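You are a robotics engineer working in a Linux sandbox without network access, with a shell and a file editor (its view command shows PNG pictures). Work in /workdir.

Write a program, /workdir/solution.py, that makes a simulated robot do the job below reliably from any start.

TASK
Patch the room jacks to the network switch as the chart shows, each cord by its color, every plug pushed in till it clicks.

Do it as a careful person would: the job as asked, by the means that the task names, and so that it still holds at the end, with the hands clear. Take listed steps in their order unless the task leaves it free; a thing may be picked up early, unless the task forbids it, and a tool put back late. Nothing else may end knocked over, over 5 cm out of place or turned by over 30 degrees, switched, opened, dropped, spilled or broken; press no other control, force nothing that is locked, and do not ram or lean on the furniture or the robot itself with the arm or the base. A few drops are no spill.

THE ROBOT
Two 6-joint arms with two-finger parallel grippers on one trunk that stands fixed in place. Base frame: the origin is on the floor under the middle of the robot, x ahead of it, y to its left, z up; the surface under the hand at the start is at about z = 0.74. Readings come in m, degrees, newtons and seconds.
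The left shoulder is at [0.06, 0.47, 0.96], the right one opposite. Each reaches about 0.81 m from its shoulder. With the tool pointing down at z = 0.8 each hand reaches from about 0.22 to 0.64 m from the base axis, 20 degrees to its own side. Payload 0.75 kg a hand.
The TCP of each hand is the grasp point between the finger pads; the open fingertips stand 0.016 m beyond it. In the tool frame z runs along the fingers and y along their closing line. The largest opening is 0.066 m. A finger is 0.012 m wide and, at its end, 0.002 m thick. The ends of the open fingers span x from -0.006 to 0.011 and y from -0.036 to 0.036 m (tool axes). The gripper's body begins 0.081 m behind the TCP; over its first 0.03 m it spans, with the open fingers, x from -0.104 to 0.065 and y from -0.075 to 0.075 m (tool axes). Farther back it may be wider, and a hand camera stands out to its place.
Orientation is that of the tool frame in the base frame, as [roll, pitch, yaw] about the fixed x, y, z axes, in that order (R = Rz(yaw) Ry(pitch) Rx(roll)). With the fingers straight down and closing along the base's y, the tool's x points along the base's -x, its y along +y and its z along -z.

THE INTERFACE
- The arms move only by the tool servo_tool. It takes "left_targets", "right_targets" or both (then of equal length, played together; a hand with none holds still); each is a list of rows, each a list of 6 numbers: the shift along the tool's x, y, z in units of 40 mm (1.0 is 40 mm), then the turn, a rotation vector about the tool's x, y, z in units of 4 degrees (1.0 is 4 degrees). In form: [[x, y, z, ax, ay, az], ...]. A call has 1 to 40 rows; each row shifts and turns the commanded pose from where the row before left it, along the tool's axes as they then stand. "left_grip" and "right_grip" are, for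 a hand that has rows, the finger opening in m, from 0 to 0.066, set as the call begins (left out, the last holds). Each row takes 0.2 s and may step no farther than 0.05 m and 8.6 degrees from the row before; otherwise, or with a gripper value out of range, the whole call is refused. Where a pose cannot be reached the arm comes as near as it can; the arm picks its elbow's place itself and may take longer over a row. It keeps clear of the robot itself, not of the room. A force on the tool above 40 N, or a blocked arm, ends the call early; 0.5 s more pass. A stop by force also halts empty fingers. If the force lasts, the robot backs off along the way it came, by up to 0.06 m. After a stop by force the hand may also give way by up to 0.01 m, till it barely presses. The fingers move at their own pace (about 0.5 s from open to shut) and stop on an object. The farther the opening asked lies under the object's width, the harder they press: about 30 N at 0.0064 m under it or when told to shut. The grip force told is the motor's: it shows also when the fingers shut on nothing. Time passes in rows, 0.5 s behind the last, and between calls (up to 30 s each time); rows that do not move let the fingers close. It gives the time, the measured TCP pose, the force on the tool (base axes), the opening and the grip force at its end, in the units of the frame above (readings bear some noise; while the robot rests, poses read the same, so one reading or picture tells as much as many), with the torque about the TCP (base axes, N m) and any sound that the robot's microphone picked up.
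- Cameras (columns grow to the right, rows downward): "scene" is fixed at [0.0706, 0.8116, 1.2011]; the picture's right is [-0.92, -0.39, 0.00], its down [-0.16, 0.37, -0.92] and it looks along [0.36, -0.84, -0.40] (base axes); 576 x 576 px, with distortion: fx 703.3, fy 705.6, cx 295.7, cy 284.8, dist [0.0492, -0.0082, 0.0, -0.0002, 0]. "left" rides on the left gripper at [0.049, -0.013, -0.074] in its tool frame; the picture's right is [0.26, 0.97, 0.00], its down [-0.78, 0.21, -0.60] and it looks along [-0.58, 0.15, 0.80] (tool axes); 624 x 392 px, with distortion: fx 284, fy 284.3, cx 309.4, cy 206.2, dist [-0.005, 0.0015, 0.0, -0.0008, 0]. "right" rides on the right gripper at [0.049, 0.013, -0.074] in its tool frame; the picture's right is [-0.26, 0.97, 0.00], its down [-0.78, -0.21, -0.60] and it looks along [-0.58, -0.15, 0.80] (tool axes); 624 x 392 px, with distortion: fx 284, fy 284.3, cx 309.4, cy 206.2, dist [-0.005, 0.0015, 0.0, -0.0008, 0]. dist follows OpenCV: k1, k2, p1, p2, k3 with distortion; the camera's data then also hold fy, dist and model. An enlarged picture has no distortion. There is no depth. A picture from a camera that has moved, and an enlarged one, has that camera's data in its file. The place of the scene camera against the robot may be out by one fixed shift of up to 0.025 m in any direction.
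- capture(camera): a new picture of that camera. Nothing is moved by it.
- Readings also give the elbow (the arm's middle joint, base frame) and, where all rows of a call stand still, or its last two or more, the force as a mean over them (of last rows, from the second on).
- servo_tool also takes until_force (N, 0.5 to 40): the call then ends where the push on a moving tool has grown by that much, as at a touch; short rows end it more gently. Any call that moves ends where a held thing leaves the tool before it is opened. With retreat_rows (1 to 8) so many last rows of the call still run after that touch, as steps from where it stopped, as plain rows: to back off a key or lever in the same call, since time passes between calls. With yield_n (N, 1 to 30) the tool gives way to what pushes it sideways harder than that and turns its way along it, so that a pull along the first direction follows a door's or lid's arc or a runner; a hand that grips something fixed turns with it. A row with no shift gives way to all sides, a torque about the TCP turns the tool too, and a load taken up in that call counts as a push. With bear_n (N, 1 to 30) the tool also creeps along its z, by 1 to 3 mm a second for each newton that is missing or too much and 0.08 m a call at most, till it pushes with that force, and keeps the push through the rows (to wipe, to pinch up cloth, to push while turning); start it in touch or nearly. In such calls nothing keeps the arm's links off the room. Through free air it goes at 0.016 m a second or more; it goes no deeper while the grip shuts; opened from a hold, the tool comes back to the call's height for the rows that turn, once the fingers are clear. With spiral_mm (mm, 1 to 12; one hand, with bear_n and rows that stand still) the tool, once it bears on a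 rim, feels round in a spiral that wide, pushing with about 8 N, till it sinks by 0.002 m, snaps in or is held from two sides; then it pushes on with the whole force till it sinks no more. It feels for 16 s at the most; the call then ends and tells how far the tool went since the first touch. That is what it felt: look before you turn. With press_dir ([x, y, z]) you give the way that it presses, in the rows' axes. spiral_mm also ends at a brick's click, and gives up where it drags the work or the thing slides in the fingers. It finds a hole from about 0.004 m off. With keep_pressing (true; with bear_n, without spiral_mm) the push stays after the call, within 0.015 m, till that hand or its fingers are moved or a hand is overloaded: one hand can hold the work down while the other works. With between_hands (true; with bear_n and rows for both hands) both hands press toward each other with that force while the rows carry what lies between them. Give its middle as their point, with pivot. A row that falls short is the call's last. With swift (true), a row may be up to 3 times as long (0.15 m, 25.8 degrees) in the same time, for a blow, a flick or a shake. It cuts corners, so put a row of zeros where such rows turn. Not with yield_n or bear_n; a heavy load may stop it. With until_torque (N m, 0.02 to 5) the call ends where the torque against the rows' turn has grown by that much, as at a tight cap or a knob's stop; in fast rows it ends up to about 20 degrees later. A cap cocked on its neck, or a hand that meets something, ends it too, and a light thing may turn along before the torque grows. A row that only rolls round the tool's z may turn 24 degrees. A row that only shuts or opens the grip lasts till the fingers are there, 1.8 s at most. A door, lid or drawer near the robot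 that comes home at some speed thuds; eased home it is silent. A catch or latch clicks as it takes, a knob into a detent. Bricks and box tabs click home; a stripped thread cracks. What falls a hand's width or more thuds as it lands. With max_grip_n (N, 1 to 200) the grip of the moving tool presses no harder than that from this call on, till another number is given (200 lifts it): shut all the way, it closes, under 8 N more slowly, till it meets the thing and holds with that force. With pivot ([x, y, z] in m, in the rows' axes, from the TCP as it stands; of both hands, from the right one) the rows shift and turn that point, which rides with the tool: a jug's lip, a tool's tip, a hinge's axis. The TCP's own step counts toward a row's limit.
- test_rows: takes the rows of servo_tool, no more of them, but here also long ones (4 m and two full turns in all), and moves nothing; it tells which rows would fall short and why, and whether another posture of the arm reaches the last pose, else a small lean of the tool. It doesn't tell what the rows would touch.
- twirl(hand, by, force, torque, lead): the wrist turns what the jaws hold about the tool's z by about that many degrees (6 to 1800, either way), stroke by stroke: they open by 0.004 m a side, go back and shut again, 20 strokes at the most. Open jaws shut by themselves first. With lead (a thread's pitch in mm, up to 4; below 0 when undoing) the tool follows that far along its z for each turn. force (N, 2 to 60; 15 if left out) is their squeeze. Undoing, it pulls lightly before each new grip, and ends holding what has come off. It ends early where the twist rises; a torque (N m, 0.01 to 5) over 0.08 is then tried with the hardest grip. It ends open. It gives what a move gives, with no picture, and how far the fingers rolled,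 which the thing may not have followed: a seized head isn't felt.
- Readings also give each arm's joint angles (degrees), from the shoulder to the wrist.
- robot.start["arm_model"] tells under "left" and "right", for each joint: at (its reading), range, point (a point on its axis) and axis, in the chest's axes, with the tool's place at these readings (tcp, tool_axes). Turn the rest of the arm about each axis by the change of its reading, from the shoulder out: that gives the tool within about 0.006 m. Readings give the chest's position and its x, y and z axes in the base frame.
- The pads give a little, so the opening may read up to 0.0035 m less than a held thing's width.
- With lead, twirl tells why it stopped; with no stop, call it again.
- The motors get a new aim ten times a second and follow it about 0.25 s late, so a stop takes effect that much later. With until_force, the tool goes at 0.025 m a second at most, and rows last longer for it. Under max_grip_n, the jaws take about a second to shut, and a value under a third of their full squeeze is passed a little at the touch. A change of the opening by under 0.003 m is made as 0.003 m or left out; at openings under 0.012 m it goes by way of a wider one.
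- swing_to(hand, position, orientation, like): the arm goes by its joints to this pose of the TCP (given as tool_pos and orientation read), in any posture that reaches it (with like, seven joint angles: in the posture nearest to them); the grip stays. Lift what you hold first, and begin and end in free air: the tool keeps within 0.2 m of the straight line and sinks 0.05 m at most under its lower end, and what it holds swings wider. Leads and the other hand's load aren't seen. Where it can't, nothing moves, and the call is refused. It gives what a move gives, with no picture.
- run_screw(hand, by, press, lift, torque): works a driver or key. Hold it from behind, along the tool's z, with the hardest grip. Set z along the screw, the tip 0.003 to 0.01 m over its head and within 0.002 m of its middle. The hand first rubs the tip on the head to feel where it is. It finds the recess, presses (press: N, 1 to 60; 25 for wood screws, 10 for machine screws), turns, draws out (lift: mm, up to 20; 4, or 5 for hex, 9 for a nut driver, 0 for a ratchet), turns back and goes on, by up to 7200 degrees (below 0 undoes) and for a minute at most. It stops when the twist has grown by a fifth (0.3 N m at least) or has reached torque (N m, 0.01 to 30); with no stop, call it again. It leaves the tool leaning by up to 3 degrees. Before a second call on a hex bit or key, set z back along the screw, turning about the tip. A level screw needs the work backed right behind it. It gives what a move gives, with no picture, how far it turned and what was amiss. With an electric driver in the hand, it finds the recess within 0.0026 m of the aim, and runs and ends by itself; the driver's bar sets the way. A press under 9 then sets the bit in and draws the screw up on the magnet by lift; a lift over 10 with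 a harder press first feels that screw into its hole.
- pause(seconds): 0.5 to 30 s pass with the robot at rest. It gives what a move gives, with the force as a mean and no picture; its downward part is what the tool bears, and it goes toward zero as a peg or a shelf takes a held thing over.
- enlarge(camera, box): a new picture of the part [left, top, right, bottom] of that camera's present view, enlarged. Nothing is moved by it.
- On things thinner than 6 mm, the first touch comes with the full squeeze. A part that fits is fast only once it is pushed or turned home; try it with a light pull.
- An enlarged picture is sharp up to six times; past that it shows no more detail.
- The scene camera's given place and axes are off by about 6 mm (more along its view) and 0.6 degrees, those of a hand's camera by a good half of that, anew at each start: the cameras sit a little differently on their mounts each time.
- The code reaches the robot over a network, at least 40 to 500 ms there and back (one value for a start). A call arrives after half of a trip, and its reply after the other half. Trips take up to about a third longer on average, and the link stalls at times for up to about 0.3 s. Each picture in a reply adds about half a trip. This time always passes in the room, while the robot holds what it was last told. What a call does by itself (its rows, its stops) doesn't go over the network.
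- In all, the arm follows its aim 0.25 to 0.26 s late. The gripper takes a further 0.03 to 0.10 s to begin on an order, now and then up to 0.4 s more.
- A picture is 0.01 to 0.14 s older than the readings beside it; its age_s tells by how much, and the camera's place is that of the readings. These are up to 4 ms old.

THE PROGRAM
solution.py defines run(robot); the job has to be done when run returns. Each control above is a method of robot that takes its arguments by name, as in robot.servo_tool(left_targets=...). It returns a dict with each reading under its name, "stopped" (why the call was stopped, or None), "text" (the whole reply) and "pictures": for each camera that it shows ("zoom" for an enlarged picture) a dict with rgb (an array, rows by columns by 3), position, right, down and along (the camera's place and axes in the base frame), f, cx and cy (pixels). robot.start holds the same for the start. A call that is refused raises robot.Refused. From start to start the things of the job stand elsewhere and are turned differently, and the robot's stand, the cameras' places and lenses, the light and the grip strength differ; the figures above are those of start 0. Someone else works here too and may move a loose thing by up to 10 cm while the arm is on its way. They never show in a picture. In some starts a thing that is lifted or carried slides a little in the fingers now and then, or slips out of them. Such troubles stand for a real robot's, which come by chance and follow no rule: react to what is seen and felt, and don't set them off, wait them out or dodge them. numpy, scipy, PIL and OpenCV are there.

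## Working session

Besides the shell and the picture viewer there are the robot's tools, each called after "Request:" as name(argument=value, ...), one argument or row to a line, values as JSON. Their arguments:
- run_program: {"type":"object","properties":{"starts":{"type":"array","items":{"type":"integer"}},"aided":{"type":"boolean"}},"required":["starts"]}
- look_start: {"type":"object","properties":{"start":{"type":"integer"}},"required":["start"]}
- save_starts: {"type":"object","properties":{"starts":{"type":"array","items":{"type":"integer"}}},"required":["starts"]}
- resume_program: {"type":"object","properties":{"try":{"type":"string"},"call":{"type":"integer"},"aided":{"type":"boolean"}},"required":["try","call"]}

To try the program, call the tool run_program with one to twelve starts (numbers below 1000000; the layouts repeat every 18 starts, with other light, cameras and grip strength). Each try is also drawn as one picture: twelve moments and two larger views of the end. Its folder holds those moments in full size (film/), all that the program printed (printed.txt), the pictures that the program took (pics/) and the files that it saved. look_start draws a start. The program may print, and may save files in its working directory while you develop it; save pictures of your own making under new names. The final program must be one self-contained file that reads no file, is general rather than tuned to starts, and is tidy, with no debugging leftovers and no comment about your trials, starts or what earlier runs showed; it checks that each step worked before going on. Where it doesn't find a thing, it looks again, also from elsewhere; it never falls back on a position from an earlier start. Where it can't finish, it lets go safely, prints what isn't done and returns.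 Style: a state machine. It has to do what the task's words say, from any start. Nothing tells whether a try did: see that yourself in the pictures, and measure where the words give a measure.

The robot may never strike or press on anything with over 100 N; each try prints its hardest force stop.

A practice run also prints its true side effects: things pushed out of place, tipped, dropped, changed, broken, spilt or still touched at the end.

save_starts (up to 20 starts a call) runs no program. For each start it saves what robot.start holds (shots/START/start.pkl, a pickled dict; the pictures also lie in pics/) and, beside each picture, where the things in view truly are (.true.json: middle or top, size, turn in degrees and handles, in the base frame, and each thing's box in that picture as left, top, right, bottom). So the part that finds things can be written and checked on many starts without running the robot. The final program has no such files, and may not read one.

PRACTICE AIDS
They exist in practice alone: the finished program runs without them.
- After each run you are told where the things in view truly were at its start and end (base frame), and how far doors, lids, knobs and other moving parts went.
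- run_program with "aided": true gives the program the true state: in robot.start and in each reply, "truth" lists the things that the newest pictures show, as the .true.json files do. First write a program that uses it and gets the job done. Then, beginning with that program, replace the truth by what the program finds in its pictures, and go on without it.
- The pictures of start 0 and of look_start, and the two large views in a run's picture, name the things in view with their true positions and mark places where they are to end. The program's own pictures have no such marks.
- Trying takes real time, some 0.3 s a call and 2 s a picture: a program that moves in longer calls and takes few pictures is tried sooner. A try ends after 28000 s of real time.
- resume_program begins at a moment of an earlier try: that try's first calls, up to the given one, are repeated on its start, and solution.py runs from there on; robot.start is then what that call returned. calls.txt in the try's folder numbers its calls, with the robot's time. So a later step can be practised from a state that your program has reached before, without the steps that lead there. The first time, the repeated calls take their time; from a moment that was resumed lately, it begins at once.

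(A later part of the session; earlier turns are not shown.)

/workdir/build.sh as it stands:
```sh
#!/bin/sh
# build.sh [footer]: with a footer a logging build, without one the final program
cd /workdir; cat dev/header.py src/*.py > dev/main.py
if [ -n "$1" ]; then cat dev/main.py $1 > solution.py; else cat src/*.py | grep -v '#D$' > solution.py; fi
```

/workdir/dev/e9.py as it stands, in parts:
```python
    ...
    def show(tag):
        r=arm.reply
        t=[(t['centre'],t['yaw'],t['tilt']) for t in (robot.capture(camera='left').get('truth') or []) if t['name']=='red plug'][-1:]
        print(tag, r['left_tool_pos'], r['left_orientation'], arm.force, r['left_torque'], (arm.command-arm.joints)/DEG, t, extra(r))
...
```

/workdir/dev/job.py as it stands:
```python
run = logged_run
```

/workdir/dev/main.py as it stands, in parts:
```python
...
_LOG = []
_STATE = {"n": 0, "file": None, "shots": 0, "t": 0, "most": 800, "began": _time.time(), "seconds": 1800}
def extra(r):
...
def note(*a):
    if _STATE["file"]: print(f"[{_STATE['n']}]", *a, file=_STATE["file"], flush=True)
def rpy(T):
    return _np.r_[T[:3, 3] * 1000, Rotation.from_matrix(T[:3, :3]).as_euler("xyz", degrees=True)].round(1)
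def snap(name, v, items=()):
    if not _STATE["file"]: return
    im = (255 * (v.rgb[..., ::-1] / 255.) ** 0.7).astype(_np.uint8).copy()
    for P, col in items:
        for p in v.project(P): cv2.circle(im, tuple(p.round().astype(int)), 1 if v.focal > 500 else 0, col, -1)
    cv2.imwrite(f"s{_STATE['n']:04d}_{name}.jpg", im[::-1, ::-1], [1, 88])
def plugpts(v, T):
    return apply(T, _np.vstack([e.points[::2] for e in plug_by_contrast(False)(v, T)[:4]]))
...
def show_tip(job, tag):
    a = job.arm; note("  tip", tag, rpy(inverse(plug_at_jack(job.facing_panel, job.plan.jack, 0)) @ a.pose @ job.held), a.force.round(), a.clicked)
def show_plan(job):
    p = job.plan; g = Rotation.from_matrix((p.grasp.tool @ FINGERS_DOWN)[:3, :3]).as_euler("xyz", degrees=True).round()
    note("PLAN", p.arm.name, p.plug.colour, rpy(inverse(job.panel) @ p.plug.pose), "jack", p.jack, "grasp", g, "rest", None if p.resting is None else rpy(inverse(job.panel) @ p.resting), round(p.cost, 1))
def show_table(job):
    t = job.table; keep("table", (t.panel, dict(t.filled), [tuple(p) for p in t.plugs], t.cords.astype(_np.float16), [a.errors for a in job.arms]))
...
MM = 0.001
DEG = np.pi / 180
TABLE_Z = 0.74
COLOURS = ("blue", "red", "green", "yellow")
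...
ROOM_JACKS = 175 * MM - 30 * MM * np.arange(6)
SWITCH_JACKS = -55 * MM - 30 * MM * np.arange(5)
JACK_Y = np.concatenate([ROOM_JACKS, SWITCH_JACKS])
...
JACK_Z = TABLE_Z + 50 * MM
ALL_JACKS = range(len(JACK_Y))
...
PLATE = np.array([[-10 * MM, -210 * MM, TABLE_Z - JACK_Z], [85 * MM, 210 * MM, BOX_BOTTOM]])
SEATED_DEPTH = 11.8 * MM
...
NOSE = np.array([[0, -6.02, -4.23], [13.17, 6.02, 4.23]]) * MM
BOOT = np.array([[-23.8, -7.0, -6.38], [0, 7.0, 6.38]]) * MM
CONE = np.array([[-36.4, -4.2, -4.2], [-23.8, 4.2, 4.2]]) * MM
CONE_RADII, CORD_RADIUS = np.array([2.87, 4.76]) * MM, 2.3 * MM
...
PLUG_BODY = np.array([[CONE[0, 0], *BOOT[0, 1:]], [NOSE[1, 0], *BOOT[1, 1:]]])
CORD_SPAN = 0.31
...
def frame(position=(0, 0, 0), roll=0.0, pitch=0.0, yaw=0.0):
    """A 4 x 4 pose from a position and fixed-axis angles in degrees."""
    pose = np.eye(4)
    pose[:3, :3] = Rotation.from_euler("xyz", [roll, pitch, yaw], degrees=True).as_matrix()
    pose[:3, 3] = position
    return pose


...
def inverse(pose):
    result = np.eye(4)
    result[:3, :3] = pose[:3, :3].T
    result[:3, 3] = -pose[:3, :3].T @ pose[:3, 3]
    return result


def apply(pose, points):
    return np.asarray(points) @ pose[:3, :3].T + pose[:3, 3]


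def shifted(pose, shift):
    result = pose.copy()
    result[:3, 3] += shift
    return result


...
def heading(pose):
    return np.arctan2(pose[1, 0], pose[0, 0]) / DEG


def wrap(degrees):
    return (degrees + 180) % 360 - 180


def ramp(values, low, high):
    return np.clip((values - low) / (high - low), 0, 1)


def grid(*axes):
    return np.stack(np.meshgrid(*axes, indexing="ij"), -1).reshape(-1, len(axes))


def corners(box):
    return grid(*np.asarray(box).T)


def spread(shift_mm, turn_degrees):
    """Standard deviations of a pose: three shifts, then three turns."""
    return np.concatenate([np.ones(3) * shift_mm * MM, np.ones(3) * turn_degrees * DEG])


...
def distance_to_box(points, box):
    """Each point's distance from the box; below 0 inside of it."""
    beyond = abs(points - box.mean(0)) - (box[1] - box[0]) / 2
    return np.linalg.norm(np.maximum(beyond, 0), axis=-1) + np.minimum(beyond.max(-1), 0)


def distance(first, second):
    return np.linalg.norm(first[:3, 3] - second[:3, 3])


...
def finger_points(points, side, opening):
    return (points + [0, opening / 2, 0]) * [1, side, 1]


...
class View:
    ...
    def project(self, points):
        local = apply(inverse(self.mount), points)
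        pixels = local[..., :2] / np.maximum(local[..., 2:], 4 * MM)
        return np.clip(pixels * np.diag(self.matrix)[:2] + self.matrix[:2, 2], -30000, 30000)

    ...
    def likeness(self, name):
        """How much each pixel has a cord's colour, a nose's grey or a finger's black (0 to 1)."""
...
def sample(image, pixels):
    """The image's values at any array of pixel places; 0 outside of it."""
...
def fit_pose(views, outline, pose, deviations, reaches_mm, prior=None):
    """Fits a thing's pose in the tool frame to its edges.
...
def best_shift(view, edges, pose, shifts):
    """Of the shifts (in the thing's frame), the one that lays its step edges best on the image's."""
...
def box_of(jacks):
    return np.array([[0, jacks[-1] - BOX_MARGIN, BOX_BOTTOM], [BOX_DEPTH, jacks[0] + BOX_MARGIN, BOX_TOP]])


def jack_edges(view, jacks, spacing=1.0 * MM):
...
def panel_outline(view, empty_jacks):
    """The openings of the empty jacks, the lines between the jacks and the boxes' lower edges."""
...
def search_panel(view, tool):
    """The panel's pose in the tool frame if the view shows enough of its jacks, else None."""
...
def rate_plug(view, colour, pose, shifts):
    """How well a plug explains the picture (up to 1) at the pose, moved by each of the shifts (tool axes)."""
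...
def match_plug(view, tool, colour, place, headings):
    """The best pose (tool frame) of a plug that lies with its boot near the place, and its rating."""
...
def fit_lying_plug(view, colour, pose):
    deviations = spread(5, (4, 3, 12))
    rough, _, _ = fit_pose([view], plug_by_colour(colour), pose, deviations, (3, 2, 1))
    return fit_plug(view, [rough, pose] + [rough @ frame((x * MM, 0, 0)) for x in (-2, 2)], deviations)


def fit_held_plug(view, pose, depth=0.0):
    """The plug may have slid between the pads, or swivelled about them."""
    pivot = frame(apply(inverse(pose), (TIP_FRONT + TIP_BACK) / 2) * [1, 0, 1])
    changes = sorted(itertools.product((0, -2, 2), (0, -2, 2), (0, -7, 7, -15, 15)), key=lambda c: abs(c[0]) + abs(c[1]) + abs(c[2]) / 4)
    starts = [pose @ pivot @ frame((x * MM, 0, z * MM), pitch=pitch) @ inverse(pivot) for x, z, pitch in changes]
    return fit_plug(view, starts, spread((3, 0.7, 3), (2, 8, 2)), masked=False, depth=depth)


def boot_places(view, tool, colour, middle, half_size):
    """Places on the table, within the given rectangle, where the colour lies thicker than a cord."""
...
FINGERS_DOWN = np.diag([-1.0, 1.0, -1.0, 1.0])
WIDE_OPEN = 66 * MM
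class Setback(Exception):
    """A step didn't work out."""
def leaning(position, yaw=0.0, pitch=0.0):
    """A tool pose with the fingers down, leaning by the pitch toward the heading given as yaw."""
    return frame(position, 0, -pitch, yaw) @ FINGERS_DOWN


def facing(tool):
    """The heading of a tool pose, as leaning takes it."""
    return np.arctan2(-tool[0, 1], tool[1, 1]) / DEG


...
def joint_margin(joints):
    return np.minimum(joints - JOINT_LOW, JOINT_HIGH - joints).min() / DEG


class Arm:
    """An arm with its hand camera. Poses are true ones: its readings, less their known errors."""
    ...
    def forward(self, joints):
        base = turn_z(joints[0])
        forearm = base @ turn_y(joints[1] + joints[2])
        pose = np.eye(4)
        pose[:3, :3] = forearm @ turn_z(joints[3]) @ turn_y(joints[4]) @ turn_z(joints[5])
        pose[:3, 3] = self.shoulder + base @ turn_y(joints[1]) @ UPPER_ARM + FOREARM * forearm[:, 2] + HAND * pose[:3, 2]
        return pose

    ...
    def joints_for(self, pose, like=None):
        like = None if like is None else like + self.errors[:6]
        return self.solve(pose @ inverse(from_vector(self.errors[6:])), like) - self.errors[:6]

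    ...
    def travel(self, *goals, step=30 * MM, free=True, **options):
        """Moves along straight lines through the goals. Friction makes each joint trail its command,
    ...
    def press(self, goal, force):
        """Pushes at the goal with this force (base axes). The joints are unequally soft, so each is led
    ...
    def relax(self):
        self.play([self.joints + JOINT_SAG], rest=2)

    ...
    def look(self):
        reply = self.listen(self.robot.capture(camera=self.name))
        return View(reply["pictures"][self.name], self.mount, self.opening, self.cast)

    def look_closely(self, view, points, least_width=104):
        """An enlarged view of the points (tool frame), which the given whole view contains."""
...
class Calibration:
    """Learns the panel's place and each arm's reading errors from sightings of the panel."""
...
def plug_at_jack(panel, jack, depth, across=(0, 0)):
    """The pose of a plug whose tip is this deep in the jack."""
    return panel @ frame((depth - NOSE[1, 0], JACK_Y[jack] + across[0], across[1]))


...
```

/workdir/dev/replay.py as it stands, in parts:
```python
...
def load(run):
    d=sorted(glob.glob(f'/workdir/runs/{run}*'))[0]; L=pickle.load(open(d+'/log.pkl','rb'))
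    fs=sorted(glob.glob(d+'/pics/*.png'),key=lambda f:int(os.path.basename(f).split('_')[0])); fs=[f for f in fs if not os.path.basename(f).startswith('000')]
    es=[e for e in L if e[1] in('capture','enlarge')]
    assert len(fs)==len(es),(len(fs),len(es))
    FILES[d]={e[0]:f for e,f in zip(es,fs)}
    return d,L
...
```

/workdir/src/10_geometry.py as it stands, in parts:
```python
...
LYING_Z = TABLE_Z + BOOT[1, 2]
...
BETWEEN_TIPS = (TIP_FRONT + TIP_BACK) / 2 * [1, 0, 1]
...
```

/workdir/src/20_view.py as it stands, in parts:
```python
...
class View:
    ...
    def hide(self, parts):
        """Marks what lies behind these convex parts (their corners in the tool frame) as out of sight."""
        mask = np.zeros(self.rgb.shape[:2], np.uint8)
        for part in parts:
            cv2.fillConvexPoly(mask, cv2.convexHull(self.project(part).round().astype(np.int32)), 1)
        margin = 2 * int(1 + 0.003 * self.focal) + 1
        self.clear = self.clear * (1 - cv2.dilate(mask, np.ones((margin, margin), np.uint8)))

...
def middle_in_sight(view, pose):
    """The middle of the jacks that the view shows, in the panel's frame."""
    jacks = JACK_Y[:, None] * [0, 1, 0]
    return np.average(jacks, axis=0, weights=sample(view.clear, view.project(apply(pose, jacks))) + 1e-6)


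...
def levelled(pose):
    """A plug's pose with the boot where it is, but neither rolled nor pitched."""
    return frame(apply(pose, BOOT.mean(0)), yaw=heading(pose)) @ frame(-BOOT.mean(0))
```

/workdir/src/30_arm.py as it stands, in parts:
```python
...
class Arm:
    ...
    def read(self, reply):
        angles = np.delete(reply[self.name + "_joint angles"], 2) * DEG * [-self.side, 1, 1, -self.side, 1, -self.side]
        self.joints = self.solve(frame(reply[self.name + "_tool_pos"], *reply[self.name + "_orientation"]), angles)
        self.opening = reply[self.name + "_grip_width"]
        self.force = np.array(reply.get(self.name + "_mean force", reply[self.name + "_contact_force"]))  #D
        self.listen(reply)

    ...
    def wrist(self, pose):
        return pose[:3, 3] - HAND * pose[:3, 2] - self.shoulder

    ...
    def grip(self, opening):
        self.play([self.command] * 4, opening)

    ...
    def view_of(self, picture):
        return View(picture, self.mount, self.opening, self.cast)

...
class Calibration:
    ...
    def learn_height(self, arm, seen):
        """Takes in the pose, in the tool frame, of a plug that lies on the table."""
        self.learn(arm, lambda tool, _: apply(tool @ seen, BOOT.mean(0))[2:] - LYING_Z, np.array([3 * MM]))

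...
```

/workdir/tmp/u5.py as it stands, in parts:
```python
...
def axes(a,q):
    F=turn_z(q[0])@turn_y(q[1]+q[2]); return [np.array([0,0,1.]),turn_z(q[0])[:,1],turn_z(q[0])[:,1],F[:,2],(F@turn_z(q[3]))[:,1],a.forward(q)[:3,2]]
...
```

```bash
cd /workdir && cat > src/40_plan.py <<'EOF'


# ---------------------------------------------------------------- planning

# Sections of a finger (z, front x, back x, thickness) and the rest of the hand, in tool axes.
FINGER_SECTIONS = np.array([[-80, -20, 20, 42], [-45, -20, 20, 40], [-26, -16, 21, 33], [-18, -12, 18, 24],
                            [-7, -8, 15, 14], [16, 0, 10, 2.5]]) * MM
HAND_BODY = np.vstack([grid([-45, -10, 25], np.linspace(-80, 80, 5), [-81, -111]), grid([-104], [-25, 25], [-90, -111]),
                       grid([35, 65], [-35, 0, 35], [-62, -95]), grid([-25, 25], [-25, 25], [-140, -170, -200])]) * MM
TRUNK = (np.array([[-0.3, -0.7, 0], [0.168, 0.7, 0.842]]),
         np.array([[-0.3, 0.36, 0], [0.16, 0.7, 1.0]]), np.array([[-0.3, -0.7, 0], [0.16, -0.36, 1.0]]))
NEAR_TABLE_EDGE = 0.275
HOVER = 60 * MM
CARRY_Z = JACK_Z + 27 * MM
STANDOFF = 35 * MM
LEAST_MARGIN = 2.0
EASY_REACH = 0.52

Plug = namedtuple("Plug", "colour pose")
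Grasp = namedtuple("Grasp", "tool held opening widths cost")
Plan = namedtuple("Plan", "arm plug jack grasp resting cost")


def finger_skin():
    heights = np.concatenate([np.arange(16, -30, -4), np.arange(-34, -81, -9)]) * MM
    front, back, thickness = (np.interp(heights, FINGER_SECTIONS[:, 0], column) for column in FINGER_SECTIONS.T[1:])
    return np.vstack([np.column_stack([front + share * (back - front), thickness, heights]) for share in np.linspace(0, 1, 4)])


FINGER_SKIN = finger_skin()


def hand_points(opening):
    return np.vstack([finger_points(FINGER_SKIN, side, opening) for side in (1, -1)] + [HAND_BODY])


def fingertips_at(tool, place):
    """The tool pose, shifted so that the middle between the fingers' ends is at the place."""
    return shifted(tool, place - apply(tool, BETWEEN_TIPS))


def boot_grasp(pitch, roll=0, turn=0, opening=22 * MM):
    """A firm hold on the boot's flat sides. A hand that leans aside by the roll turns the plug with it as it shuts."""
    level = fingertips_at(leaning((0, 0, 0), turn, pitch), np.array([-10, 0, -1.4]) * MM)
    tool = frame(roll=roll) @ level
    lowest = apply(tool, hand_points(opening))[:, 2].min()
    cost = abs(pitch - 24) / 8 + (roll / 12) ** 2 + turn / 60 + (22 - opening / MM) / 2
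    return Grasp(shifted(tool, (0, 0, max(0, BOOT[0, 2] + 0.7 * MM - lowest))), inverse(level), opening, (11.3 * MM, 14.6 * MM), cost)


def cone_pinch(roll, turn):
    """A hold on the round cone, which stays as it lies however the hand leans aside."""
    tool = frame(roll=roll) @ leaning((0, 0, 0), turn)
    tool = fingertips_at(tool, np.array([-31.5 * MM, 0, 0]) + 2.2 * MM * tool[:3, 2])
    return Grasp(tool, inverse(tool), 16 * MM, (3.5 * MM, 14.6 * MM), 4 + abs(roll) / 10 + turn / 180)


PITCHES = (18, 25, 32, 38)
PLAIN_GRASPS = [boot_grasp(pitch) for pitch in PITCHES]
INSERTING_GRASPS = PLAIN_GRASPS + [boot_grasp(pitch, roll, 0, 20 * MM) for pitch in PITCHES
                                   for roll in (0, 8, -8, 16, -16, 22, -22, 28, -28)]
MOVING_GRASPS = ([boot_grasp(pitch, 0, turn) for pitch in (0, 18, 32) for turn in (0, 180)]
                 + [cone_pinch(roll, turn) for roll in (0, 15, -15, 24, -24, 32, -32, 40, -40) for turn in (0, 180)])


def backed_off(tool, length):
    return tool @ frame((0, 0, -length))


def jack_pose(panel, jack):
    return panel @ frame((0, JACK_Y[jack], 0))


def plug_in(jack, depth, across=(0, 0)):
    """The pose of a plug whose tip is this deep in a jack of the given pose."""
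    return jack @ frame((depth - NOSE[1, 0], *across))


def carrying_way(tool, held, end):
    """Tool poses that lift a held plug, carry it over what lies about and lower it at the end pose."""
    raised = [shifted(plug, (0, 0, CARRY_Z - plug[2, 3])) for plug in (levelled(tool @ held), end)]
    return [plug @ inverse(held) for plug in (*raised, end)]


def cheapest(plans):
    return min((plan for plan in plans if plan), key=lambda plan: plan.cost, default=None)


class Table:
    """What lies before the panel, and the moves that this leaves room for."""

    CELL = 3 * MM
    AXES = np.arange(0.1, 0.7, CELL), np.arange(-0.6, 0.7, CELL)

    def __init__(self, arms, panel, filled, failed):
        self.arms, self.panel, self.filled, self.failed = arms, panel, filled, failed
        self.plugs = []
        self.cords = np.zeros([len(axis) for axis in self.AXES], np.float32)

    def note_cords(self, view, tool):
        pixels = view.project(apply(inverse(tool), grid(*self.AXES, [TABLE_Z + CORD_RADIUS])))
        coloured = np.maximum.reduce([view.likeness(colour) for colour in COLOURS]) * view.clear
        self.cords = np.maximum(self.cords, sample(coloured, pixels).reshape(self.cords.shape))

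    def clutter(self, points):
        """The share of the points (last axis but one) that have a cord or a plug under them."""
        cells = (points[..., :2] - [axis[0] for axis in self.AXES]) / self.CELL
        return sample(self.cords, cells[..., ::-1]).mean(-1)

    def at_jack(self, jack, depth):
        return plug_in(jack_pose(self.panel, jack), depth)

    # ---- costs

    def room(self, pose, grasp, filled):
        """How far the hand, and the plug as it is drawn out, stay from fixed things."""
        hand, plug = hand_points(grasp.opening), apply(grasp.held, grid(np.arange(-36, 13, 8), [-6, 6], [-6, 6]) * MM)
        points = np.vstack([apply(backed_off(pose @ grasp.tool, length * MM), part)
                            for part, lengths in ((hand, (0, 12, 30, 60)), (plug, (30, 45, 60))) for length in lengths])
        local = apply(inverse(self.panel), points)
        boxes = [box_of(ROOM_JACKS), box_of(SWITCH_JACKS), PLATE]
        boxes += [PLUG_BODY + [SEATED_DEPTH - NOSE[1, 0], JACK_Y[jack], 0] for jack in filled]
        return min(min(distance_to_box(local, box).min() for box in boxes),
                   min(distance_to_box(points, box).min() for box in TRUNK))

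    def hindrance(self, plug, pose, grasp, filled):
        """A cost for how tight it is around the plug, if it lay at the pose; None where the hand has no room."""
        room = self.room(pose, grasp, filled)
        if room < (1.5 * MM if grasp.widths[0] > 10 * MM else -2 * MM):
            return None
        tool = pose @ grasp.tool
        fingers = apply(tool, hand_points(grasp.opening))
        tips = apply(tool, grid([0, 5, 10], [-1, 1], [16]) * [MM, grasp.opening / 2 + 1.2 * MM, MM])
        cost = grasp.cost + max(0, 6 - room / MM) + 4 * self.clutter(tips)
        for other in self.plugs:
            if other is not plug and distance(other.pose, pose) < 0.1:
                gaps = [min(distance_to_box(points, part).min() for part in (NOSE, BOOT, CONE))
                        for points in (apply(inverse(other.pose), fingers), apply(inverse(other.pose), tips) * [1, 1, 0])]
                cost += 0.6 * max(0, 1 - gaps[0] / MM) + 12 * ramp(gaps[1], 1.5 * MM, -1 * MM)
        return cost

    @staticmethod
    def strain(arm, tool, held, end):
        """A cost for how near its joints' ends the arm comes in a carry; None where it can't be done."""
        drawn = backed_off(tool, HOVER)
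        way = [tool, drawn] + carrying_way(drawn, held, end)
        way.append(backed_off(way[-1], HOVER))
        if arm.margin(way) < LEAST_MARGIN:
            return None
        track = arm.track(arm.joints_for(tool), way[1:], 60 * MM)
        turn = wrap(np.diff([facing(arm.forward(joints)) for joints in track])).sum()
        margin = joint_margin(track)
        if margin < LEAST_MARGIN or abs(turn) > 185:
            return None
        return max(0, 10 - margin) / 3 + 30 * max(0, np.linalg.norm(arm.wrist(tool)) - EASY_REACH)

    def doubt(self, arm, plug, grasp):
        """A cost for the ways that have already failed with this plug where it lies."""
        failed = [plan for plan in self.failed if plan.plug.colour == plug.colour and distance(plan.plug.pose, plug.pose) < 20 * MM]
        return sum(4 * (plan.arm is arm) * (1 + (plan.grasp is grasp)) + 3 * (plan.grasp.widths == grasp.widths) for plan in failed)

    # ---- plans

    def insertion(self, plug, pose, jack, grasps):
        """The best plan to take a plug from the pose straight into its jack, or None."""
        options = []
        for grasp in grasps:
            pushing, tight = self.at_jack(jack, SEATED_DEPTH + 5 * MM) @ inverse(grasp.held), self.hindrance(plug, pose, grasp, self.filled)
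            for arm in self.arms * (tight is not None):
                reserve, reach = arm.margin([pushing]), np.linalg.norm(arm.wrist(pushing))
                if reserve > LEAST_MARGIN:
                    blocked = sum(plan.jack == jack and plan.arm is arm and np.allclose(plan.grasp.held, grasp.held) for plan in self.failed)
                    cost = tight + max(0, 10 - reserve) / 2 + 90 * max(0, reach - EASY_REACH) + blocked
                    options.append(Plan(arm, plug, jack, grasp, None, cost + (pose is plug.pose) * self.doubt(arm, plug, grasp)))
        best = None
        for plan in sorted(options, key=lambda plan: plan.cost):
            if best and plan.cost >= best.cost:
                break
            strain = self.strain(plan.arm, pose @ plan.grasp.tool, plan.grasp.held, self.at_jack(jack, -STANDOFF))
            if strain is not None:
                best = cheapest([best, plan._replace(cost=plan.cost + strain)])
        return best

    def resting_places(self, plug, jack):
        """Free places on the table for a plug, as poses, the nearer and clearer ones first."""
        places = apply(self.panel, grid(np.arange(-0.2, -0.069, 0.013), np.arange(-0.26, 0.261, 0.02), [LYING_Z - JACK_Z]))
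        places = places[places[:, 0] > NEAR_TABLE_EDGE - 30 * MM]
        for other, colour in self.filled.items():
            if colour == plug.colour:
                places = places[np.linalg.norm(places - self.at_jack(other, 0)[:3, 3], axis=1) < CORD_SPAN]
        footprint = np.vstack([grid(np.arange(-42, 19, 4), np.arange(-9, 10, 3), [0]), grid([-16, -12, -8, -4], [-15, -12, 12, 15], [0])]) * MM
        lying, options = heading(plug.pose), []
        for yaw in lying - np.sign(lying) * np.arange(0, abs(lying) + 45, 30):
            clutter = self.clutter(places[:, None] + apply(frame(yaw=yaw), footprint))
            costs = (60 * clutter + 25 * np.linalg.norm(places - plug.pose[:3, 3], axis=1) + abs(yaw - lying) / 60
                     + 10 * np.linalg.norm(places - self.at_jack(jack, -0.08)[:3, 3], axis=1))
            options += [(cost, place, yaw) for cost, place in zip(costs, places)]
        return [frame(place, yaw=yaw) for _, place, yaw in sorted(options, key=lambda option: option[0])]

    def relay(self, plug, jack, arm, grasp):
        """A plan to lay a plug, so held, where it can then be taken into its jack; or None."""
        plans = []
        for rank, resting in enumerate(self.resting_places(plug, jack)[:800]):
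            if arm.margin([resting @ grasp.tool]) < LEAST_MARGIN or self.room(resting, grasp._replace(opening=40 * MM), self.filled) < 5 * MM:
                continue
            if self.strain(arm, plug.pose @ grasp.tool, grasp.held, resting) is not None:
                onward = self.insertion(plug, resting, jack, PLAIN_GRASPS)
                plans.append(onward and Plan(arm, plug, jack, grasp, resting, onward.cost + rank / 40))
            if sum(map(bool, plans)) == 6 or len(plans) == 40:
                break
        return cheapest(plans)

    def moving(self, plug, jack):
        """The best plan to lay a plug elsewhere first, or None."""
        holds = []
        for grasp in MOVING_GRASPS:
            tight, tool = self.hindrance(plug, plug.pose, grasp, self.filled), plug.pose @ grasp.tool
            for arm in self.arms * (tight is not None):
                margin = arm.margin([tool, backed_off(tool, HOVER)])
                if margin > LEAST_MARGIN:
                    holds.append((tight + max(0, 10 - margin) / 3 + self.doubt(arm, plug, grasp), arm, grasp))
        for cost, arm, grasp in sorted(holds, key=lambda hold: hold[0])[:4]:
            plan = self.relay(plug, jack, arm, grasp)
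            if plan:
                return plan._replace(cost=plan.cost + cost + 4)
        return None

    def shadow(self, plug, jack):
        """How much harder the other plugs are to take once this jack is filled."""
        def cost(other, filled):
            costs = [self.hindrance(other, other.pose, grasp, filled) for grasp in INSERTING_GRASPS[::3] + MOVING_GRASPS[::2]]
            return min([each for each in costs if each is not None], default=60)

        near = [other for other in self.plugs if other is not plug and distance(other.pose, self.at_jack(jack, 0)) < 0.14]
        return sum(cost(other, [*self.filled, jack]) - cost(other, self.filled) for other in near)

    def delay(self, plug, jack, jacks):
        """How well this step can wait. Plugs near the panel go before plugged cords hang over them. A cord's first plug
        takes the jack on the side of its bend, which moves the second least, and doesn't push that one off the table."""
        delay = -60 * apply(inverse(self.panel), plug.pose[:3, 3])[0] + self.shadow(plug, jack)
        if len(jacks) == 1:
            return delay - 4
        bend = plug.pose @ frame((-0.2, 0, 0))
        delay += 6 * (jack != min(jacks, key=lambda each: distance(self.at_jack(each, 0), bend)))
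        return delay + 6 * any(other.colour == plug.colour and other.pose[0, 3] < min(NEAR_TABLE_EDGE, plug.pose[0, 3])
                               for other in self.plugs)

    def next_plan(self, chart):
        """The step to take next, or None if no plug can be reached."""
        steps, best = [], None
        for plug in self.plugs:
            jacks = [jack for jack in chart[plug.colour] if jack not in self.filled]
            steps += [(self.delay(plug, jack, jacks), plug, jack) for jack in jacks]
        for delay, plug, jack in sorted(steps, key=lambda step: step[0]):
            if best and delay >= best.cost:
                break
            plan = self.insertion(plug, plug.pose, jack, INSERTING_GRASPS)
            if not plan or plan.cost > 12:
                plan = cheapest([plan, self.moving(plug, jack)])
            best = cheapest([best, plan and plan._replace(cost=delay + max(0, plan.cost - 8) / 2)])
            note("   option", plug.colour, rpy(inverse(self.panel) @ plug.pose)[[0, 1, 5]], jack, round(delay, 1), plan and (round(plan.cost, 1), plan.resting is not None))  #D
        return best
EOF
cat > src/50_job.py <<'EOF'


# ---------------------------------------------------------------- the job

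SAFE_Z = 0.88
ENTRY_OFFSETS = np.array([[0, 0], [0, 0], [0, 0.8], [0, -0.8], [0.9, 0], [-0.9, 0]]) * MM
PUSHING_FORCES = (10, 14, 18, 22, 26, 30, 35)
MOST_SURVEYS, MOST_SETBACKS = 30, 20


class Job:
    """The state machine. Each state does one step, checks it and returns the next state."""

    def __init__(self, robot):
        self.robot = robot
        self.arms = [Arm(robot, name) for name in ("left", "right")]
        self.arm = self.arms[0]
        self.calibration = self.chart = self.table = self.plan = None
        self.filled, self.failed = {}, []
        self.held = self.jack = None
        self.entries = self.surveys = self.setbacks = 0

    def run(self):
        state = self.find_panel
        while state:
            note("STATE", state.__name__)  #D
            try:
                state = state()
            except (Setback, self.robot.Refused) as setback:
                note("SETBACK", state.__name__, setback)  #D
                self.setbacks += 1
                state = self.recover if self.setbacks < MOST_SETBACKS + 4 else None
        self.report()

    def report(self):
        if not self.chart:
            print("Not done: the panel was not found or its chart could not be read.")
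            return
        missing = [f"{colour} in jack {jack + 1} from the left"
                   for colour, jacks in self.chart.items() for jack in jacks if jack not in self.filled]
        print("Not done: " + ", ".join(missing) if missing else "All plugs are in.")

    @property
    def panel(self):
        return self.calibration.panel

    @property
    def empty_jacks(self):
        return [jack for jack in ALL_JACKS if jack not in self.filled]

    # ---- moving

    @staticmethod
    def go(arm, goal, grip=None):
        """Takes the hand to the goal, above everything that stands on the table."""
        ends = [shifted(pose, (0, 0, max(0, SAFE_Z - pose[2, 3]))) for pose in (arm.pose, goal)]
        if distance(arm.pose, ends[0]) > 5 * MM:
            arm.travel(ends[0])
        arm.travel(ends[1], goal, grip=grip)

    def park(self, arm):
        goal = leaning((0.30, 0.45 * arm.side, 1.02))
        if distance(arm.pose, goal) > 30 * MM:
            self.go(arm, goal)

    def bring(self, arm, goal, grip=WIDE_OPEN):
        """Only one hand is before the panel at a time."""
        for other in self.arms:
            if other is not arm:
                self.park(other)
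        self.arm = arm
        self.go(arm, goal, grip)

    def lookout(self, arm, place, yaw=0, pitch=0):
        """A tool pose given in the panel's frame, drawn toward the arm's side till it is in easy reach."""
        poses = [self.panel @ leaning(np.add(place, (0, arm.side * aside, 0)), yaw, pitch) for aside in np.arange(0, 0.3, 0.02)]
        return next((pose for pose in poses if arm.margin([pose]) > 8 and np.linalg.norm(arm.wrist(pose)) < 0.555), poses[-1])

    def tool_at_jack(self, depth):
        return plug_in(self.jack, depth, ENTRY_OFFSETS[self.entries]) @ inverse(self.held)

    def depth_read(self):
        return apply(inverse(self.jack) @ self.arm.pose @ self.held, (NOSE[1, 0], 0, 0))[0]

    def check_hold(self):
        if not self.plan.grasp.widths[0] < self.arm.opening < self.plan.grasp.widths[1]:
            raise Setback("the fingers don't hold the plug")

    def put_down(self, held, resting):
        """Lays the plug on the table and lets it go."""
        arm = self.arm
        arm.travel(*carrying_way(arm.pose, held, shifted(resting, (0, 0, 3 * MM))), step=15 * MM, free=False)
        self.let_go()

    def let_go(self):
        """Opens the fingers and, only once they are open, draws them back."""
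        arm = self.arm
        opening = max(22 * MM, min(arm.opening + 6 * MM, 28 * MM))
        for _ in range(3):
            arm.grip(opening)
            if arm.opening > opening - 4 * MM:
                break
        self.held = None
        arm.travel(backed_off(arm.pose, 50 * MM), step=12 * MM)

    # ---- looking

    def sight_panel(self, view, wide=14 * MM):
        """Finds the panel near where it is expected, and calibrates the arm by it. Tells whether it was seen."""
        arm = self.arm
        pose = inverse(arm.pose) @ self.panel
        steps = np.arange(-wide, wide + 0.1 * MM, 0.75 * MM)
        pose = best_shift(view, jack_edges(view, self.empty_jacks, 2 * MM), pose, grid([-8 * MM, 0, 8 * MM], steps, steps))
        pose, share, count = fit_pose([view], lambda view, _: panel_outline(view, self.empty_jacks), pose, spread(15, 3), (2, 1.2, 0.6, 0.3))
        note("  panel", arm.name, round(share, 2), count)  #D
        if share < 0.6 or count < 35:
            snap("nopanel", view, [(apply(pose, np.vstack([e.points for e in panel_outline(view, self.empty_jacks)])), (0, 0, 255))])  #D
            return False
        self.learn_panel(view, pose, count)
        return True

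    def learn_panel(self, view, pose, count):
        """The face's few edges tell its pitch poorly, and its other angles only where several jacks show."""
        turn = 0.7 if count > 150 else 2.0
        self.calibration.learn_panel(self.arm, pose, middle_in_sight(view, pose), spread(1.5, (turn, 6, turn)))

    def unseen(self, colour):
        return 2 - list(self.filled.values()).count(colour) - sum(plug.colour == colour for plug in self.table.plugs)

    def loose_plugs(self, view, colour):
        """The poses (tool frame) of the plugs of a colour that the view shows lying on the table."""
        arm, tool, found = self.arm, self.arm.pose, []
        seated = [view.project(apply(inverse(tool) @ self.table.at_jack(jack, SEATED_DEPTH), BOOT.mean(0))) for jack in self.filled]
        for place in boot_places(view, tool, colour, apply(self.panel, (-0.17, 0, 0))[:2], (0.19, 0.42)):
            pixel = view.project(apply(inverse(tool), place))
            if (apply(inverse(self.panel), place)[0] > -5 * MM or any(np.linalg.norm(pixel - other) < 12 for other in seated)
                    or any(np.linalg.norm(place - apply(tool @ other, BOOT.mean(0))) < 12 * MM for other in found)):
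                continue
            pose, rating = match_plug(view, tool, colour, place, range(0, 360, 10))
            if rating < 0.45:
                continue
            close = arm.look_closely(view, apply(pose, corners([[-0.045, -0.02, -0.01], [0.025, 0.02, 0.01]])))
            pose, share = fit_lying_plug(close, colour, pose)
            rating = rate_plug(close, colour, pose, np.zeros((1, 3)))[0]
            note("  plug", colour, rpy(inverse(self.panel) @ tool @ pose), round(share, 2), round(rating, 2))  #D
            snap("plug", close, [(plugpts(close, pose), (0, 255, 255))])  #D
            if rating > 0.65 and share > 0.5 and all(distance(pose, other) > 10 * MM for other in found):
                found.append(pose)
        return found

    def spot_plugs(self, view):
        """Adds the plugs that the view shows to those on the table."""
        arm, table = self.arm, self.table
        found = {colour: self.loose_plugs(view, colour) for colour in self.chart if self.unseen(colour) > 0}
        for pose in itertools.chain(*found.values()):
            self.calibration.learn_height(arm, pose)
        for colour, poses in found.items():
            if len(poses) > 1:
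                table.plugs = [plug for plug in table.plugs if plug.colour != colour]
            known = [plug.pose for plug in table.plugs if plug.colour == colour]
            for pose in poses:
                pose = levelled(arm.pose @ pose)
                if self.unseen(colour) > 0 and all(distance(pose, other) > 25 * MM for other in known):
                    table.plugs.append(Plug(colour, shifted(pose, (0, 0, LYING_Z - pose[2, 3]))))

    def sight_plug(self, expected, wide):
        """The pose of the plug that is to be taken, if it lies within this distance of the expected pose."""
        arm, colour = self.arm, self.plan.plug.colour
        view, expected = arm.look(), inverse(arm.pose) @ expected
        steps = np.linspace(-wide, wide, 9)
        shifts = grid(steps, steps, steps)
        pose = shifted(expected, shifts[(rate_plug(view, colour, expected, shifts) - np.linalg.norm(shifts, axis=1)).argmax()])
        close = arm.look_closely(view, apply(pose, corners(PLUG_BODY + [[-6 * MM], [6 * MM]])))
        pose, share = fit_lying_plug(close, colour, pose)
        rating = rate_plug(close, colour, pose, np.zeros((1, 3)))[0]
        note("  sight plug", rpy(inverse(expected) @ pose), round(share, 2), round(rating, 2))  #D
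        snap("sight", close, [(plugpts(close, pose), (0, 255, 255))])  #D
        if rating < 0.55 or share < 0.4 or abs(heading(inverse(expected) @ pose)) > 15:
            return None
        return levelled(arm.pose @ pose)

    def sight_held(self, view):
        """Measures how the plug sits between the fingers."""
        self.check_hold()
        close = self.arm.look_closely(view, apply(self.held, np.array([[-41, -6, -7], [-41, 6, -7], [18, -10, 8], [18, 10, 8]]) * MM))
        pose, share = fit_held_plug(close, self.held)
        slip = inverse(self.plan.grasp.held) @ pose
        note("  held", rpy(slip), round(share, 2))  #D
        snap("held", close, [(plugpts(close, pose), (0, 255, 255))])  #D
        gripped = apply(inverse(pose), BETWEEN_TIPS)
        if share < 0.5 or not -19 * MM < gripped[0] < -5 * MM or not -7 * MM < gripped[2] < 2.5 * MM or abs(slip[2, 0]) > 0.25:
            raise Setback("the plug sits badly in the fingers")
        self.held = pose

    def sight_jack(self, view, deviations, reaches_mm):
        """Measures where the jack is that the held plug points at."""
        arm, pose = self.arm, inverse(self.arm.pose) @ self.jack
        close = arm.look_closely(view, apply(pose, grid([0], [-16, 16], [-7, 20]) * MM))
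        for each in (view, close):
            each.hide(apply(self.held, corners(part)) for part in (NOSE, BOOT))

        def outline(view, _):
            found = panel_outline(view, self.empty_jacks)
            for edges in found:
                edges.points = edges.points - [0, JACK_Y[self.plan.jack], 0]
            return found

        seen, share, count = fit_pose([view, close], outline, pose, deviations, reaches_mm)
        note("  jack", rpy(inverse(pose) @ seen), round(share, 2), count)  #D
        snap("jack", close, [(apply(seen, np.vstack([e.points for e in outline(view, seen)])), (0, 0, 255))])  #D
        if share < 0.45 or count < 25:
            raise Setback("the jack is not in sight")
        seen = arm.pose @ seen
        self.jack = frame(seen[:3, 3], roll=np.arcsin(seen[2, 1]) / DEG, yaw=heading(seen))

    # ---- states

    def find_panel(self):
        for x, z, pitch in ((0.32, 0.92, 40), (0.28, 0.96, 30), (0.38, 0.90, 40)):
            for arm, y in itertools.product(self.arms, (0.15, 0.02, 0.32)):
                self.bring(arm, leaning((x, y * arm.side, z), 0, pitch))
                view = arm.look()
                seen = search_panel(view, arm.pose)
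                if seen is not None:
                    self.calibration = Calibration(self.arms, arm.pose @ seen)
                    self.learn_panel(view, seen, 0)
                    return self.calibrate
        return self.withdraw

    def calibrate(self):
        """Each arm looks at the panel from several sides, to learn the errors of its readings."""
        for arm in sorted(self.arms, key=lambda arm: arm is not self.arm):
            self.bring(arm, self.lookout(arm, (-0.14, 0, 0.13), 0, 40))
            view = arm.look()
            seen = search_panel(view, arm.pose)
            if seen is not None:
                self.learn_panel(view, seen, 0)
            for place, yaw, pitch in (((-0.09, 0.05, 0.07), 0, 20), ((-0.12, 0.15, 0.08), -35, 10),
                                      ((-0.11, 0, 0.08), 30, 15), ((-0.19, 0.05, 0.12), 0, 15)):
                arm.travel(self.lookout(arm, np.multiply(place, (1, arm.side, 1)), yaw * arm.side, pitch))
                self.sight_panel(arm.look())
        note("PANEL", rpy(self.panel))  #D
        return self.read_chart

    def read_chart(self):
        self.chart = {"blue": (0, 6), "red": (1, 8), "green": (3, 7), "yellow": (5, 10)}
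        return self.survey

    def survey(self):
        """Looks over the table till all loose plugs are found."""
        self.plan = self.jack = None
        self.surveys += 1
        if len(self.filled) == 2 * len(self.chart) or self.surveys > MOST_SURVEYS:
            return self.withdraw
        self.table = Table(self.arms, self.panel, self.filled, self.failed)
        arms = sorted(self.arms, key=lambda arm: arm is not self.arm)
        for aside, arm in itertools.product((0, 0.2), arms):
            for x, pitch in ((-0.16, 15), (-0.16, 0), (-0.24, 0)):
                self.bring(arm, self.lookout(arm, (x, aside * arm.side, 0.2), -10 * arm.side, pitch))
                view = arm.look()
                self.sight_panel(view)
                snap("scan", view)  #D
                self.spot_plugs(view)
                self.table.note_cords(view, arm.pose)
            if not any(self.unseen(colour) for colour in self.chart):
                break
        self.table.panel = self.panel
        show_table(self)  #D
        return self.choose

    def choose(self):
        self.plan = self.table.next_plan(self.chart)
        if not self.plan:
            raise Setback("no plug that can be taken was seen")
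        show_plan(self)  #D
        return self.take

    def take(self):
        """Closes in on the plug, looking again at each step, and grips it."""
        arm, planned, grasp = self.plan.arm, self.plan.plug, self.plan.grasp
        self.bring(arm, backed_off(planned.pose @ grasp.tool, HOVER), grasp.opening)
        plug = self.sight_plug(planned.pose, 16 * MM)
        if plug is None or (distance(plug, planned.pose) > 10 * MM and self.table.room(plug, grasp, self.filled) < -4 * MM):
            raise Setback("the plug is not where it was")
        arm.travel(backed_off(plug @ grasp.tool, 22 * MM), step=10 * MM)
        plug = self.sight_plug(plug, 5 * MM)
        if plug is None:
            raise Setback("the plug is not where it was")
        arm.travel(backed_off(plug @ grasp.tool, 4 * MM), step=6 * MM)
        nearer = self.sight_plug(plug, 3 * MM)
        goal = (plug if nearer is None else nearer) @ grasp.tool
        arm.travel(goal, step=4 * MM, free=False)
        arm.grip(0)
        self.held = grasp.held
        note("  closed", arm.opening, rpy(inverse(goal) @ arm.pose), arm.force)  #D
        return self.lift

    def lift(self):
        arm = self.arm
        if arm.opening < self.plan.grasp.widths[0]:
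            raise Setback("the fingers missed the plug")
        arm.travel(backed_off(arm.pose, HOVER), step=12 * MM)
        self.check_hold()
        return self.carry if self.plan.resting is None else self.lay_down

    def lay_down(self):
        self.put_down(self.held, self.plan.resting)
        self.failed.append(self.plan)
        return self.survey

    def carry(self):
        arm = self.arm
        self.sight_held(arm.look())
        arm.travel(*carrying_way(arm.pose, self.held, self.table.at_jack(self.plan.jack, -STANDOFF)), step=20 * MM)
        self.check_hold()
        view = arm.look()
        self.sight_held(view)
        view.hide(apply(self.held, corners(part)) for part in (NOSE, BOOT))
        if not self.sight_panel(view, 11 * MM):
            raise Setback("the panel is not in sight")
        self.jack, self.entries = jack_pose(self.panel, self.plan.jack), 0
        return self.aim

    def aim(self):
        """Brings the plug's tip straight before the jack, measuring both on the way."""
        arm = self.arm
        arm.travel(self.tool_at_jack(-24 * MM), step=8 * MM, free=not self.entries)
        view = arm.look()
        if self.entries:
            self.sight_held(view)
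        self.sight_jack(view, spread(3, (1, 2, 1)), (3, 2, 1.2, 0.6, 0.3))
        arm.travel(self.tool_at_jack(-14 * MM), step=5 * MM)
        self.sight_jack(arm.look(), spread(1.5, (0.5, 2, 0.5)), (1.5, 0.8, 0.4, 0.3))
        arm.travel(self.tool_at_jack(-7 * MM), step=4 * MM)
        view = arm.look()
        self.sight_held(view)
        self.sight_jack(view, spread(0.7, (0.3, 1, 0.3)), (1.2, 0.6, 0.3, 0.3))
        return self.enter

    def enter(self):
        """Eases the nose into the jack. One that meets the rim is drawn back and aimed anew."""
        arm = self.arm
        show_tip(self, "before")  #D
        arm.clicked = False
        arm.travel(self.tool_at_jack(-2 * MM), self.tool_at_jack(3 * MM), step=2.6 * MM, free=False)
        show_tip(self, "in")  #D
        for force in (3, 6, 8):
            arm.press(self.tool_at_jack(self.depth_read() + MM), force * self.jack[:3, 0])
            show_tip(self, f"{force} N")  #D
            if self.depth_read() > 4.5 * MM or arm.clicked:
                return self.push
        snap("blocked", arm.look_closely(arm.view_of(self.robot.start["pictures"][arm.name]), apply(self.held, grid([0, 20], [-12, 12], [-5, 12]) * MM)))  #D
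        arm.relax()
        if self.entries + 1 == len(ENTRY_OFFSETS):
            raise Setback("the plug doesn't enter")
        self.entries += 1
        return self.aim

    def push(self):
        """Pushes harder and harder till the latch clicks."""
        arm = self.arm
        for force in PUSHING_FORCES:
            if not arm.clicked:
                arm.press(self.tool_at_jack(min(self.depth_read() + MM, SEATED_DEPTH)), force * self.jack[:3, 0])
                show_tip(self, f"{force} N")  #D
        if not arm.clicked:
            raise Setback("the plug doesn't click")
        return self.release

    def release(self):
        self.filled[self.plan.jack] = self.plan.plug.colour
        self.arm.relax()
        self.let_go()
        return self.survey

    def recover(self):
        """After a setback: leaves a plug that has clicked in, lays any other down, and starts afresh."""
        arm, plan, held, self.held = self.arm, self.plan, self.held, None
        if plan and not any(plan is each for each in self.failed):
            self.failed.append(plan)
        if held is not None and arm.opening > 3 * MM and (arm.pose @ held)[2, 3] > TABLE_Z + 25 * MM:
            if self.jack is not None:
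                if arm.clicked and distance(arm.pose @ held, plug_in(self.jack, SEATED_DEPTH)) < 6 * MM:
                    return self.release
                arm.relax()
                arm.travel(shifted(arm.pose, -STANDOFF * self.jack[:3, 0]), step=8 * MM, free=False)
            plug = Plug(plan.plug.colour, levelled(arm.pose @ held))
            relay = self.table.relay(plug, plan.jack, arm, plan.grasp._replace(tool=inverse(held), held=held))
            self.put_down(held, relay.resting if relay else shifted(self.table.at_jack(plan.jack, -0.1), (0, 0, LYING_Z - JACK_Z)))
        elif arm.pose[2, 3] < SAFE_Z - 20 * MM:
            self.let_go()
        if self.setbacks >= MOST_SETBACKS:
            return self.withdraw
        return self.survey if self.chart else self.find_panel

    def withdraw(self):
        for arm in sorted(self.arms, key=lambda arm: arm is not self.arm):
            self.park(arm)
        return None


def run(robot):
    Job(robot).run()
EOF
python3 - <<'EOF'
p='/workdir/dev/header.py'; s=open(p).read()
s=s.replace('''rpy(inverse(plug_at_jack(job.facing_panel, job.plan.jack, 0)) @ a.pose @ job.held)''','''rpy(inverse(plug_in(job.jack, 0)) @ a.pose @ job.held)''')
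s=s.replace('''g = Rotation.from_matrix((p.grasp.tool @ FINGERS_DOWN)[:3, :3]).as_euler("xyz", degrees=True).round()''','''g = Rotation.from_matrix((p.grasp.tool @ FINGERS_DOWN)[:3, :3]).as_euler("XYZ", degrees=True).round()''')
s=s.replace('''"grasp", g,''','''"grasp", g, round(p.grasp.opening * 1000),''')
s=s.replace('"most": 800','"most": 750').replace('"seconds": 1800','"seconds": 2700')
open(p,'w').write(s)
EOF
cat > tmp/v1.py <<'EOF'
# offline plan test on the true layouts
import sys,json,pickle,time; sys.path.insert(0,'/workdir/dev')
import main; from main import *
PAN={0:(.466,.125),1:(.516,.175),2:(.466,.025),3:(.516,.125),4:(.516,.025),5:(.466,.025),6:(.416,.125),7:(.416,.175),8:(.466,-.025),9:(.466,.125),10:(.466,.125),11:(.516,.175),12:(.416,.175),13:(.466,-.025),14:(.416,.025),15:(.466,.025),16:(.466,-.025),17:(.516,.175)}
CH={"blue": (0, 6), "red": (1, 8), "green": (3, 7), "yellow": (5, 10)}
def layout(s):
    T={}
    for cam in ('scene','left','right'):
        for t in json.load(open(f'/workdir/shots/{s}/pics/000_{cam}.true.json'))['things']:
            if t['name'].endswith(' plug') and t['name'].split()[0] in CH: T[t['name'],tuple(t['centre'])]=t
    out=[]
    for t in T.values():
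        c=t['name'].split()[0]; y=t['yaw']+90; want=95 if c in('blue','green') else -85
        if abs(wrap(y-want))>90: y+=180
        out.append(Plug(c,frame((*t['centre'][:2],LYING_Z),yaw=wrap(y))@frame((0.0116,0,0))))
    return out
class R: pass
def arms(s):
    r=R(); r.start=pickle.load(open(f'/workdir/shots/{s}/start.pkl','rb')); return [Arm(r,n) for n in('left','right')]
if __name__=='__main__':
  A=arms(0)
  for s in map(int,sys.argv[1:]) if sys.argv[1:] else range(18):
    P=frame((*PAN[s],JACK_Z)); t=Table(A,P,{},[]); t.plugs=layout(s); line=[]; t0=time.time(); n=len(t.plugs)
    while t.plugs:
        p=t.next_plan(CH)
        if not p: line.append('STUCK '+str([(q.colour,rpy(inverse(P)@q.pose)[[0,1,5]]) for q in t.plugs])); break
        g=Rotation.from_matrix((p.grasp.tool@FINGERS_DOWN)[:3,:3]).as_euler('XYZ',degrees=True).round()
        reach=np.linalg.norm(p.arm.wrist(t.at_jack(p.jack,.012)@inverse(p.grasp.held)))
        line.append(f"{p.plug.colour[0]}{p.jack}{p.arm.name[0].upper()}p{-g[1]:.0f}"+(f"r{g[0]:.0f}" if abs(g[0])>1 else '')+(f"~{reach*100:.0f}" if reach>.545 else '')+('*RELAY' if p.resting is not None else ''))
        t.plugs=[q for q in t.plugs if q is not p.plug]; t.filled[p.jack]=p.plug.colour
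    print(s,n,' '.join(line),f'{time.time()-t0:.0f}s',flush=True)
EOF
./build.sh dev/job.py && timeout 500 python3 tmp/v1.py
```

```text
0 8 g7Lp18r-22 g3Lp18 r1Lp18 r8Lp25r-8~55 b6Rp18~64*RELAY b0Rp18~84*RELAY y5Lp25r-8 y10Lp38~58 5s
1 8 r1Lp18r8 g7Lp-0r-32*RELAY r8Lp-0r24~66*RELAY g3Lp18r-16 b6Lp25 b0Lp18 y5Lp25 y10Lp38~57 6s
2 8 g7Rp25r-16 r1Lp25r8 r8Lp-0r32~77*RELAY b6Rp32 y5Lp25 STUCK [('blue', array([-160.6, -100.5,   98. ])), ('green', array([-106.8, -127. ,  109. ])), ('yellow', array([-164.4,   54.4,  -92. ]))] 19s
3 8 r1Lp25 r8Lp25r-8~58 g7Lp18r-8~58 g3Lp18 y5Lp25 b6Rp32~64*RELAY b0Rp18~86*RELAY STUCK [('yellow', array([-210.3,   63.7, -117. ]))] 11s
4 8 r1Lp-0r32~60*RELAY g7Rp38r-8 g3Rp18~70*RELAY b6Rp38 b0Rp18~77*RELAY y5Lp-0r32~68*RELAY r8Lp32~65*RELAY y10Lp-0r24~82*RELAY 34s
5 8 r1Lp18r8 g7Rp25r-8 b6Rp32 b0Rp18~75*RELAY y5Lp25 STUCK [('red', array([-114.8,   69.4,  -94. ])), ('green', array([-121. , -123.8,  105. ])), ('yellow', array([-174.4,   70.7, -102. ]))] 24s
6 8 g7Lp18r-8 g3Lp25 r1Lp-0*RELAY r8Lp32 y5Lp18r-22 y10Lp32r-8~57 b6Rp38r16~58 b0Rp18~82*RELAY 4s
7 8 g7Lp18r-28 r1Lp18r8 g3Lp18 y5Lp-0r15*RELAY y10Lp32r8 b6Lp25r16 b0Lp18 STUCK [('red', array([ -41.8,   84. , -120. ]))] 8s
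8 8 g7Rp25r-8 r1Lp25 r8Lp18~70*RELAY y5Lp32~55 y10Rp25 b6Rp18r8 STUCK [('blue', array([-169.8, -120.5,   84. ])), ('green', array([-115. , -154.6,  100. ]))] 18s
9 8 r1Lp38r8 r8Lp38 g7Rp38r-8~58 g3Rp18~76*RELAY y5Lp25 y10Lp38~58 b6Lp25 b0Lp18 4s
10 8 g7Lp32 g3Lp-0r-40*RELAY r1Lp-0r32*RELAY r8Lp25r16~55 y5Lp25r-8 y10Lp38r-8~58 b6Lp25r16 b0Lp25 5s
11 8 y5Lp25r16 y10Lp38~57 r1Lp-0r32*RELAY r8Lp38r8 g7Lp18r-8 g3Lp-0r-32*RELAY b6Lp25 b0Lp18 10s
12 8 r1Lp18r8 r8Lp-0r40~64*RELAY g7Lp25r-8 g3Lp-0r-32*RELAY y5Lp25r-8 y10Lp32 b6Lp18r16 b0Lp18 8s
13 8 r1Lp18r22 g7Rp18r-16 y5Lp38 y10Rp18 b6Rp25r16 b0Rp32~68*RELAY STUCK [('red', array([ -88. ,   97.8, -105. ])), ('green', array([-113.3, -142.3,  123. ]))] 27s
14 6 r1Lp18 g7Rp25r-22 g3Lp-32~58*RELAY r8Rp-32~59*RELAY b6Rp25r8 y5Lp25 5s
15 8 r1Lp18r16 g7Rp18r-16 r8Lp18~65*RELAY y5Lp25 y10Rp18r8 g3Rp32~65*RELAY b6Rp25r8 b0Rp18~75*RELAY 15s
16 8 r1Lp18r22 r8Lp-0~73*RELAY g7Rp25r-8 b6Rp18r8 y5Lp38 y10Lp32~73*RELAY STUCK [('blue', array([-150.6, -140.9,   73. ])), ('green', array([-142. ,  -21.1,  110. ]))] 20s
17 8 r1Lp25r16 r8Lp38 g7Rp18~68*RELAY g3Rp-0r-24~92*RELAY b6Lp25 b0Lp18 y5Lp25 y10Lp38~57 6s
```

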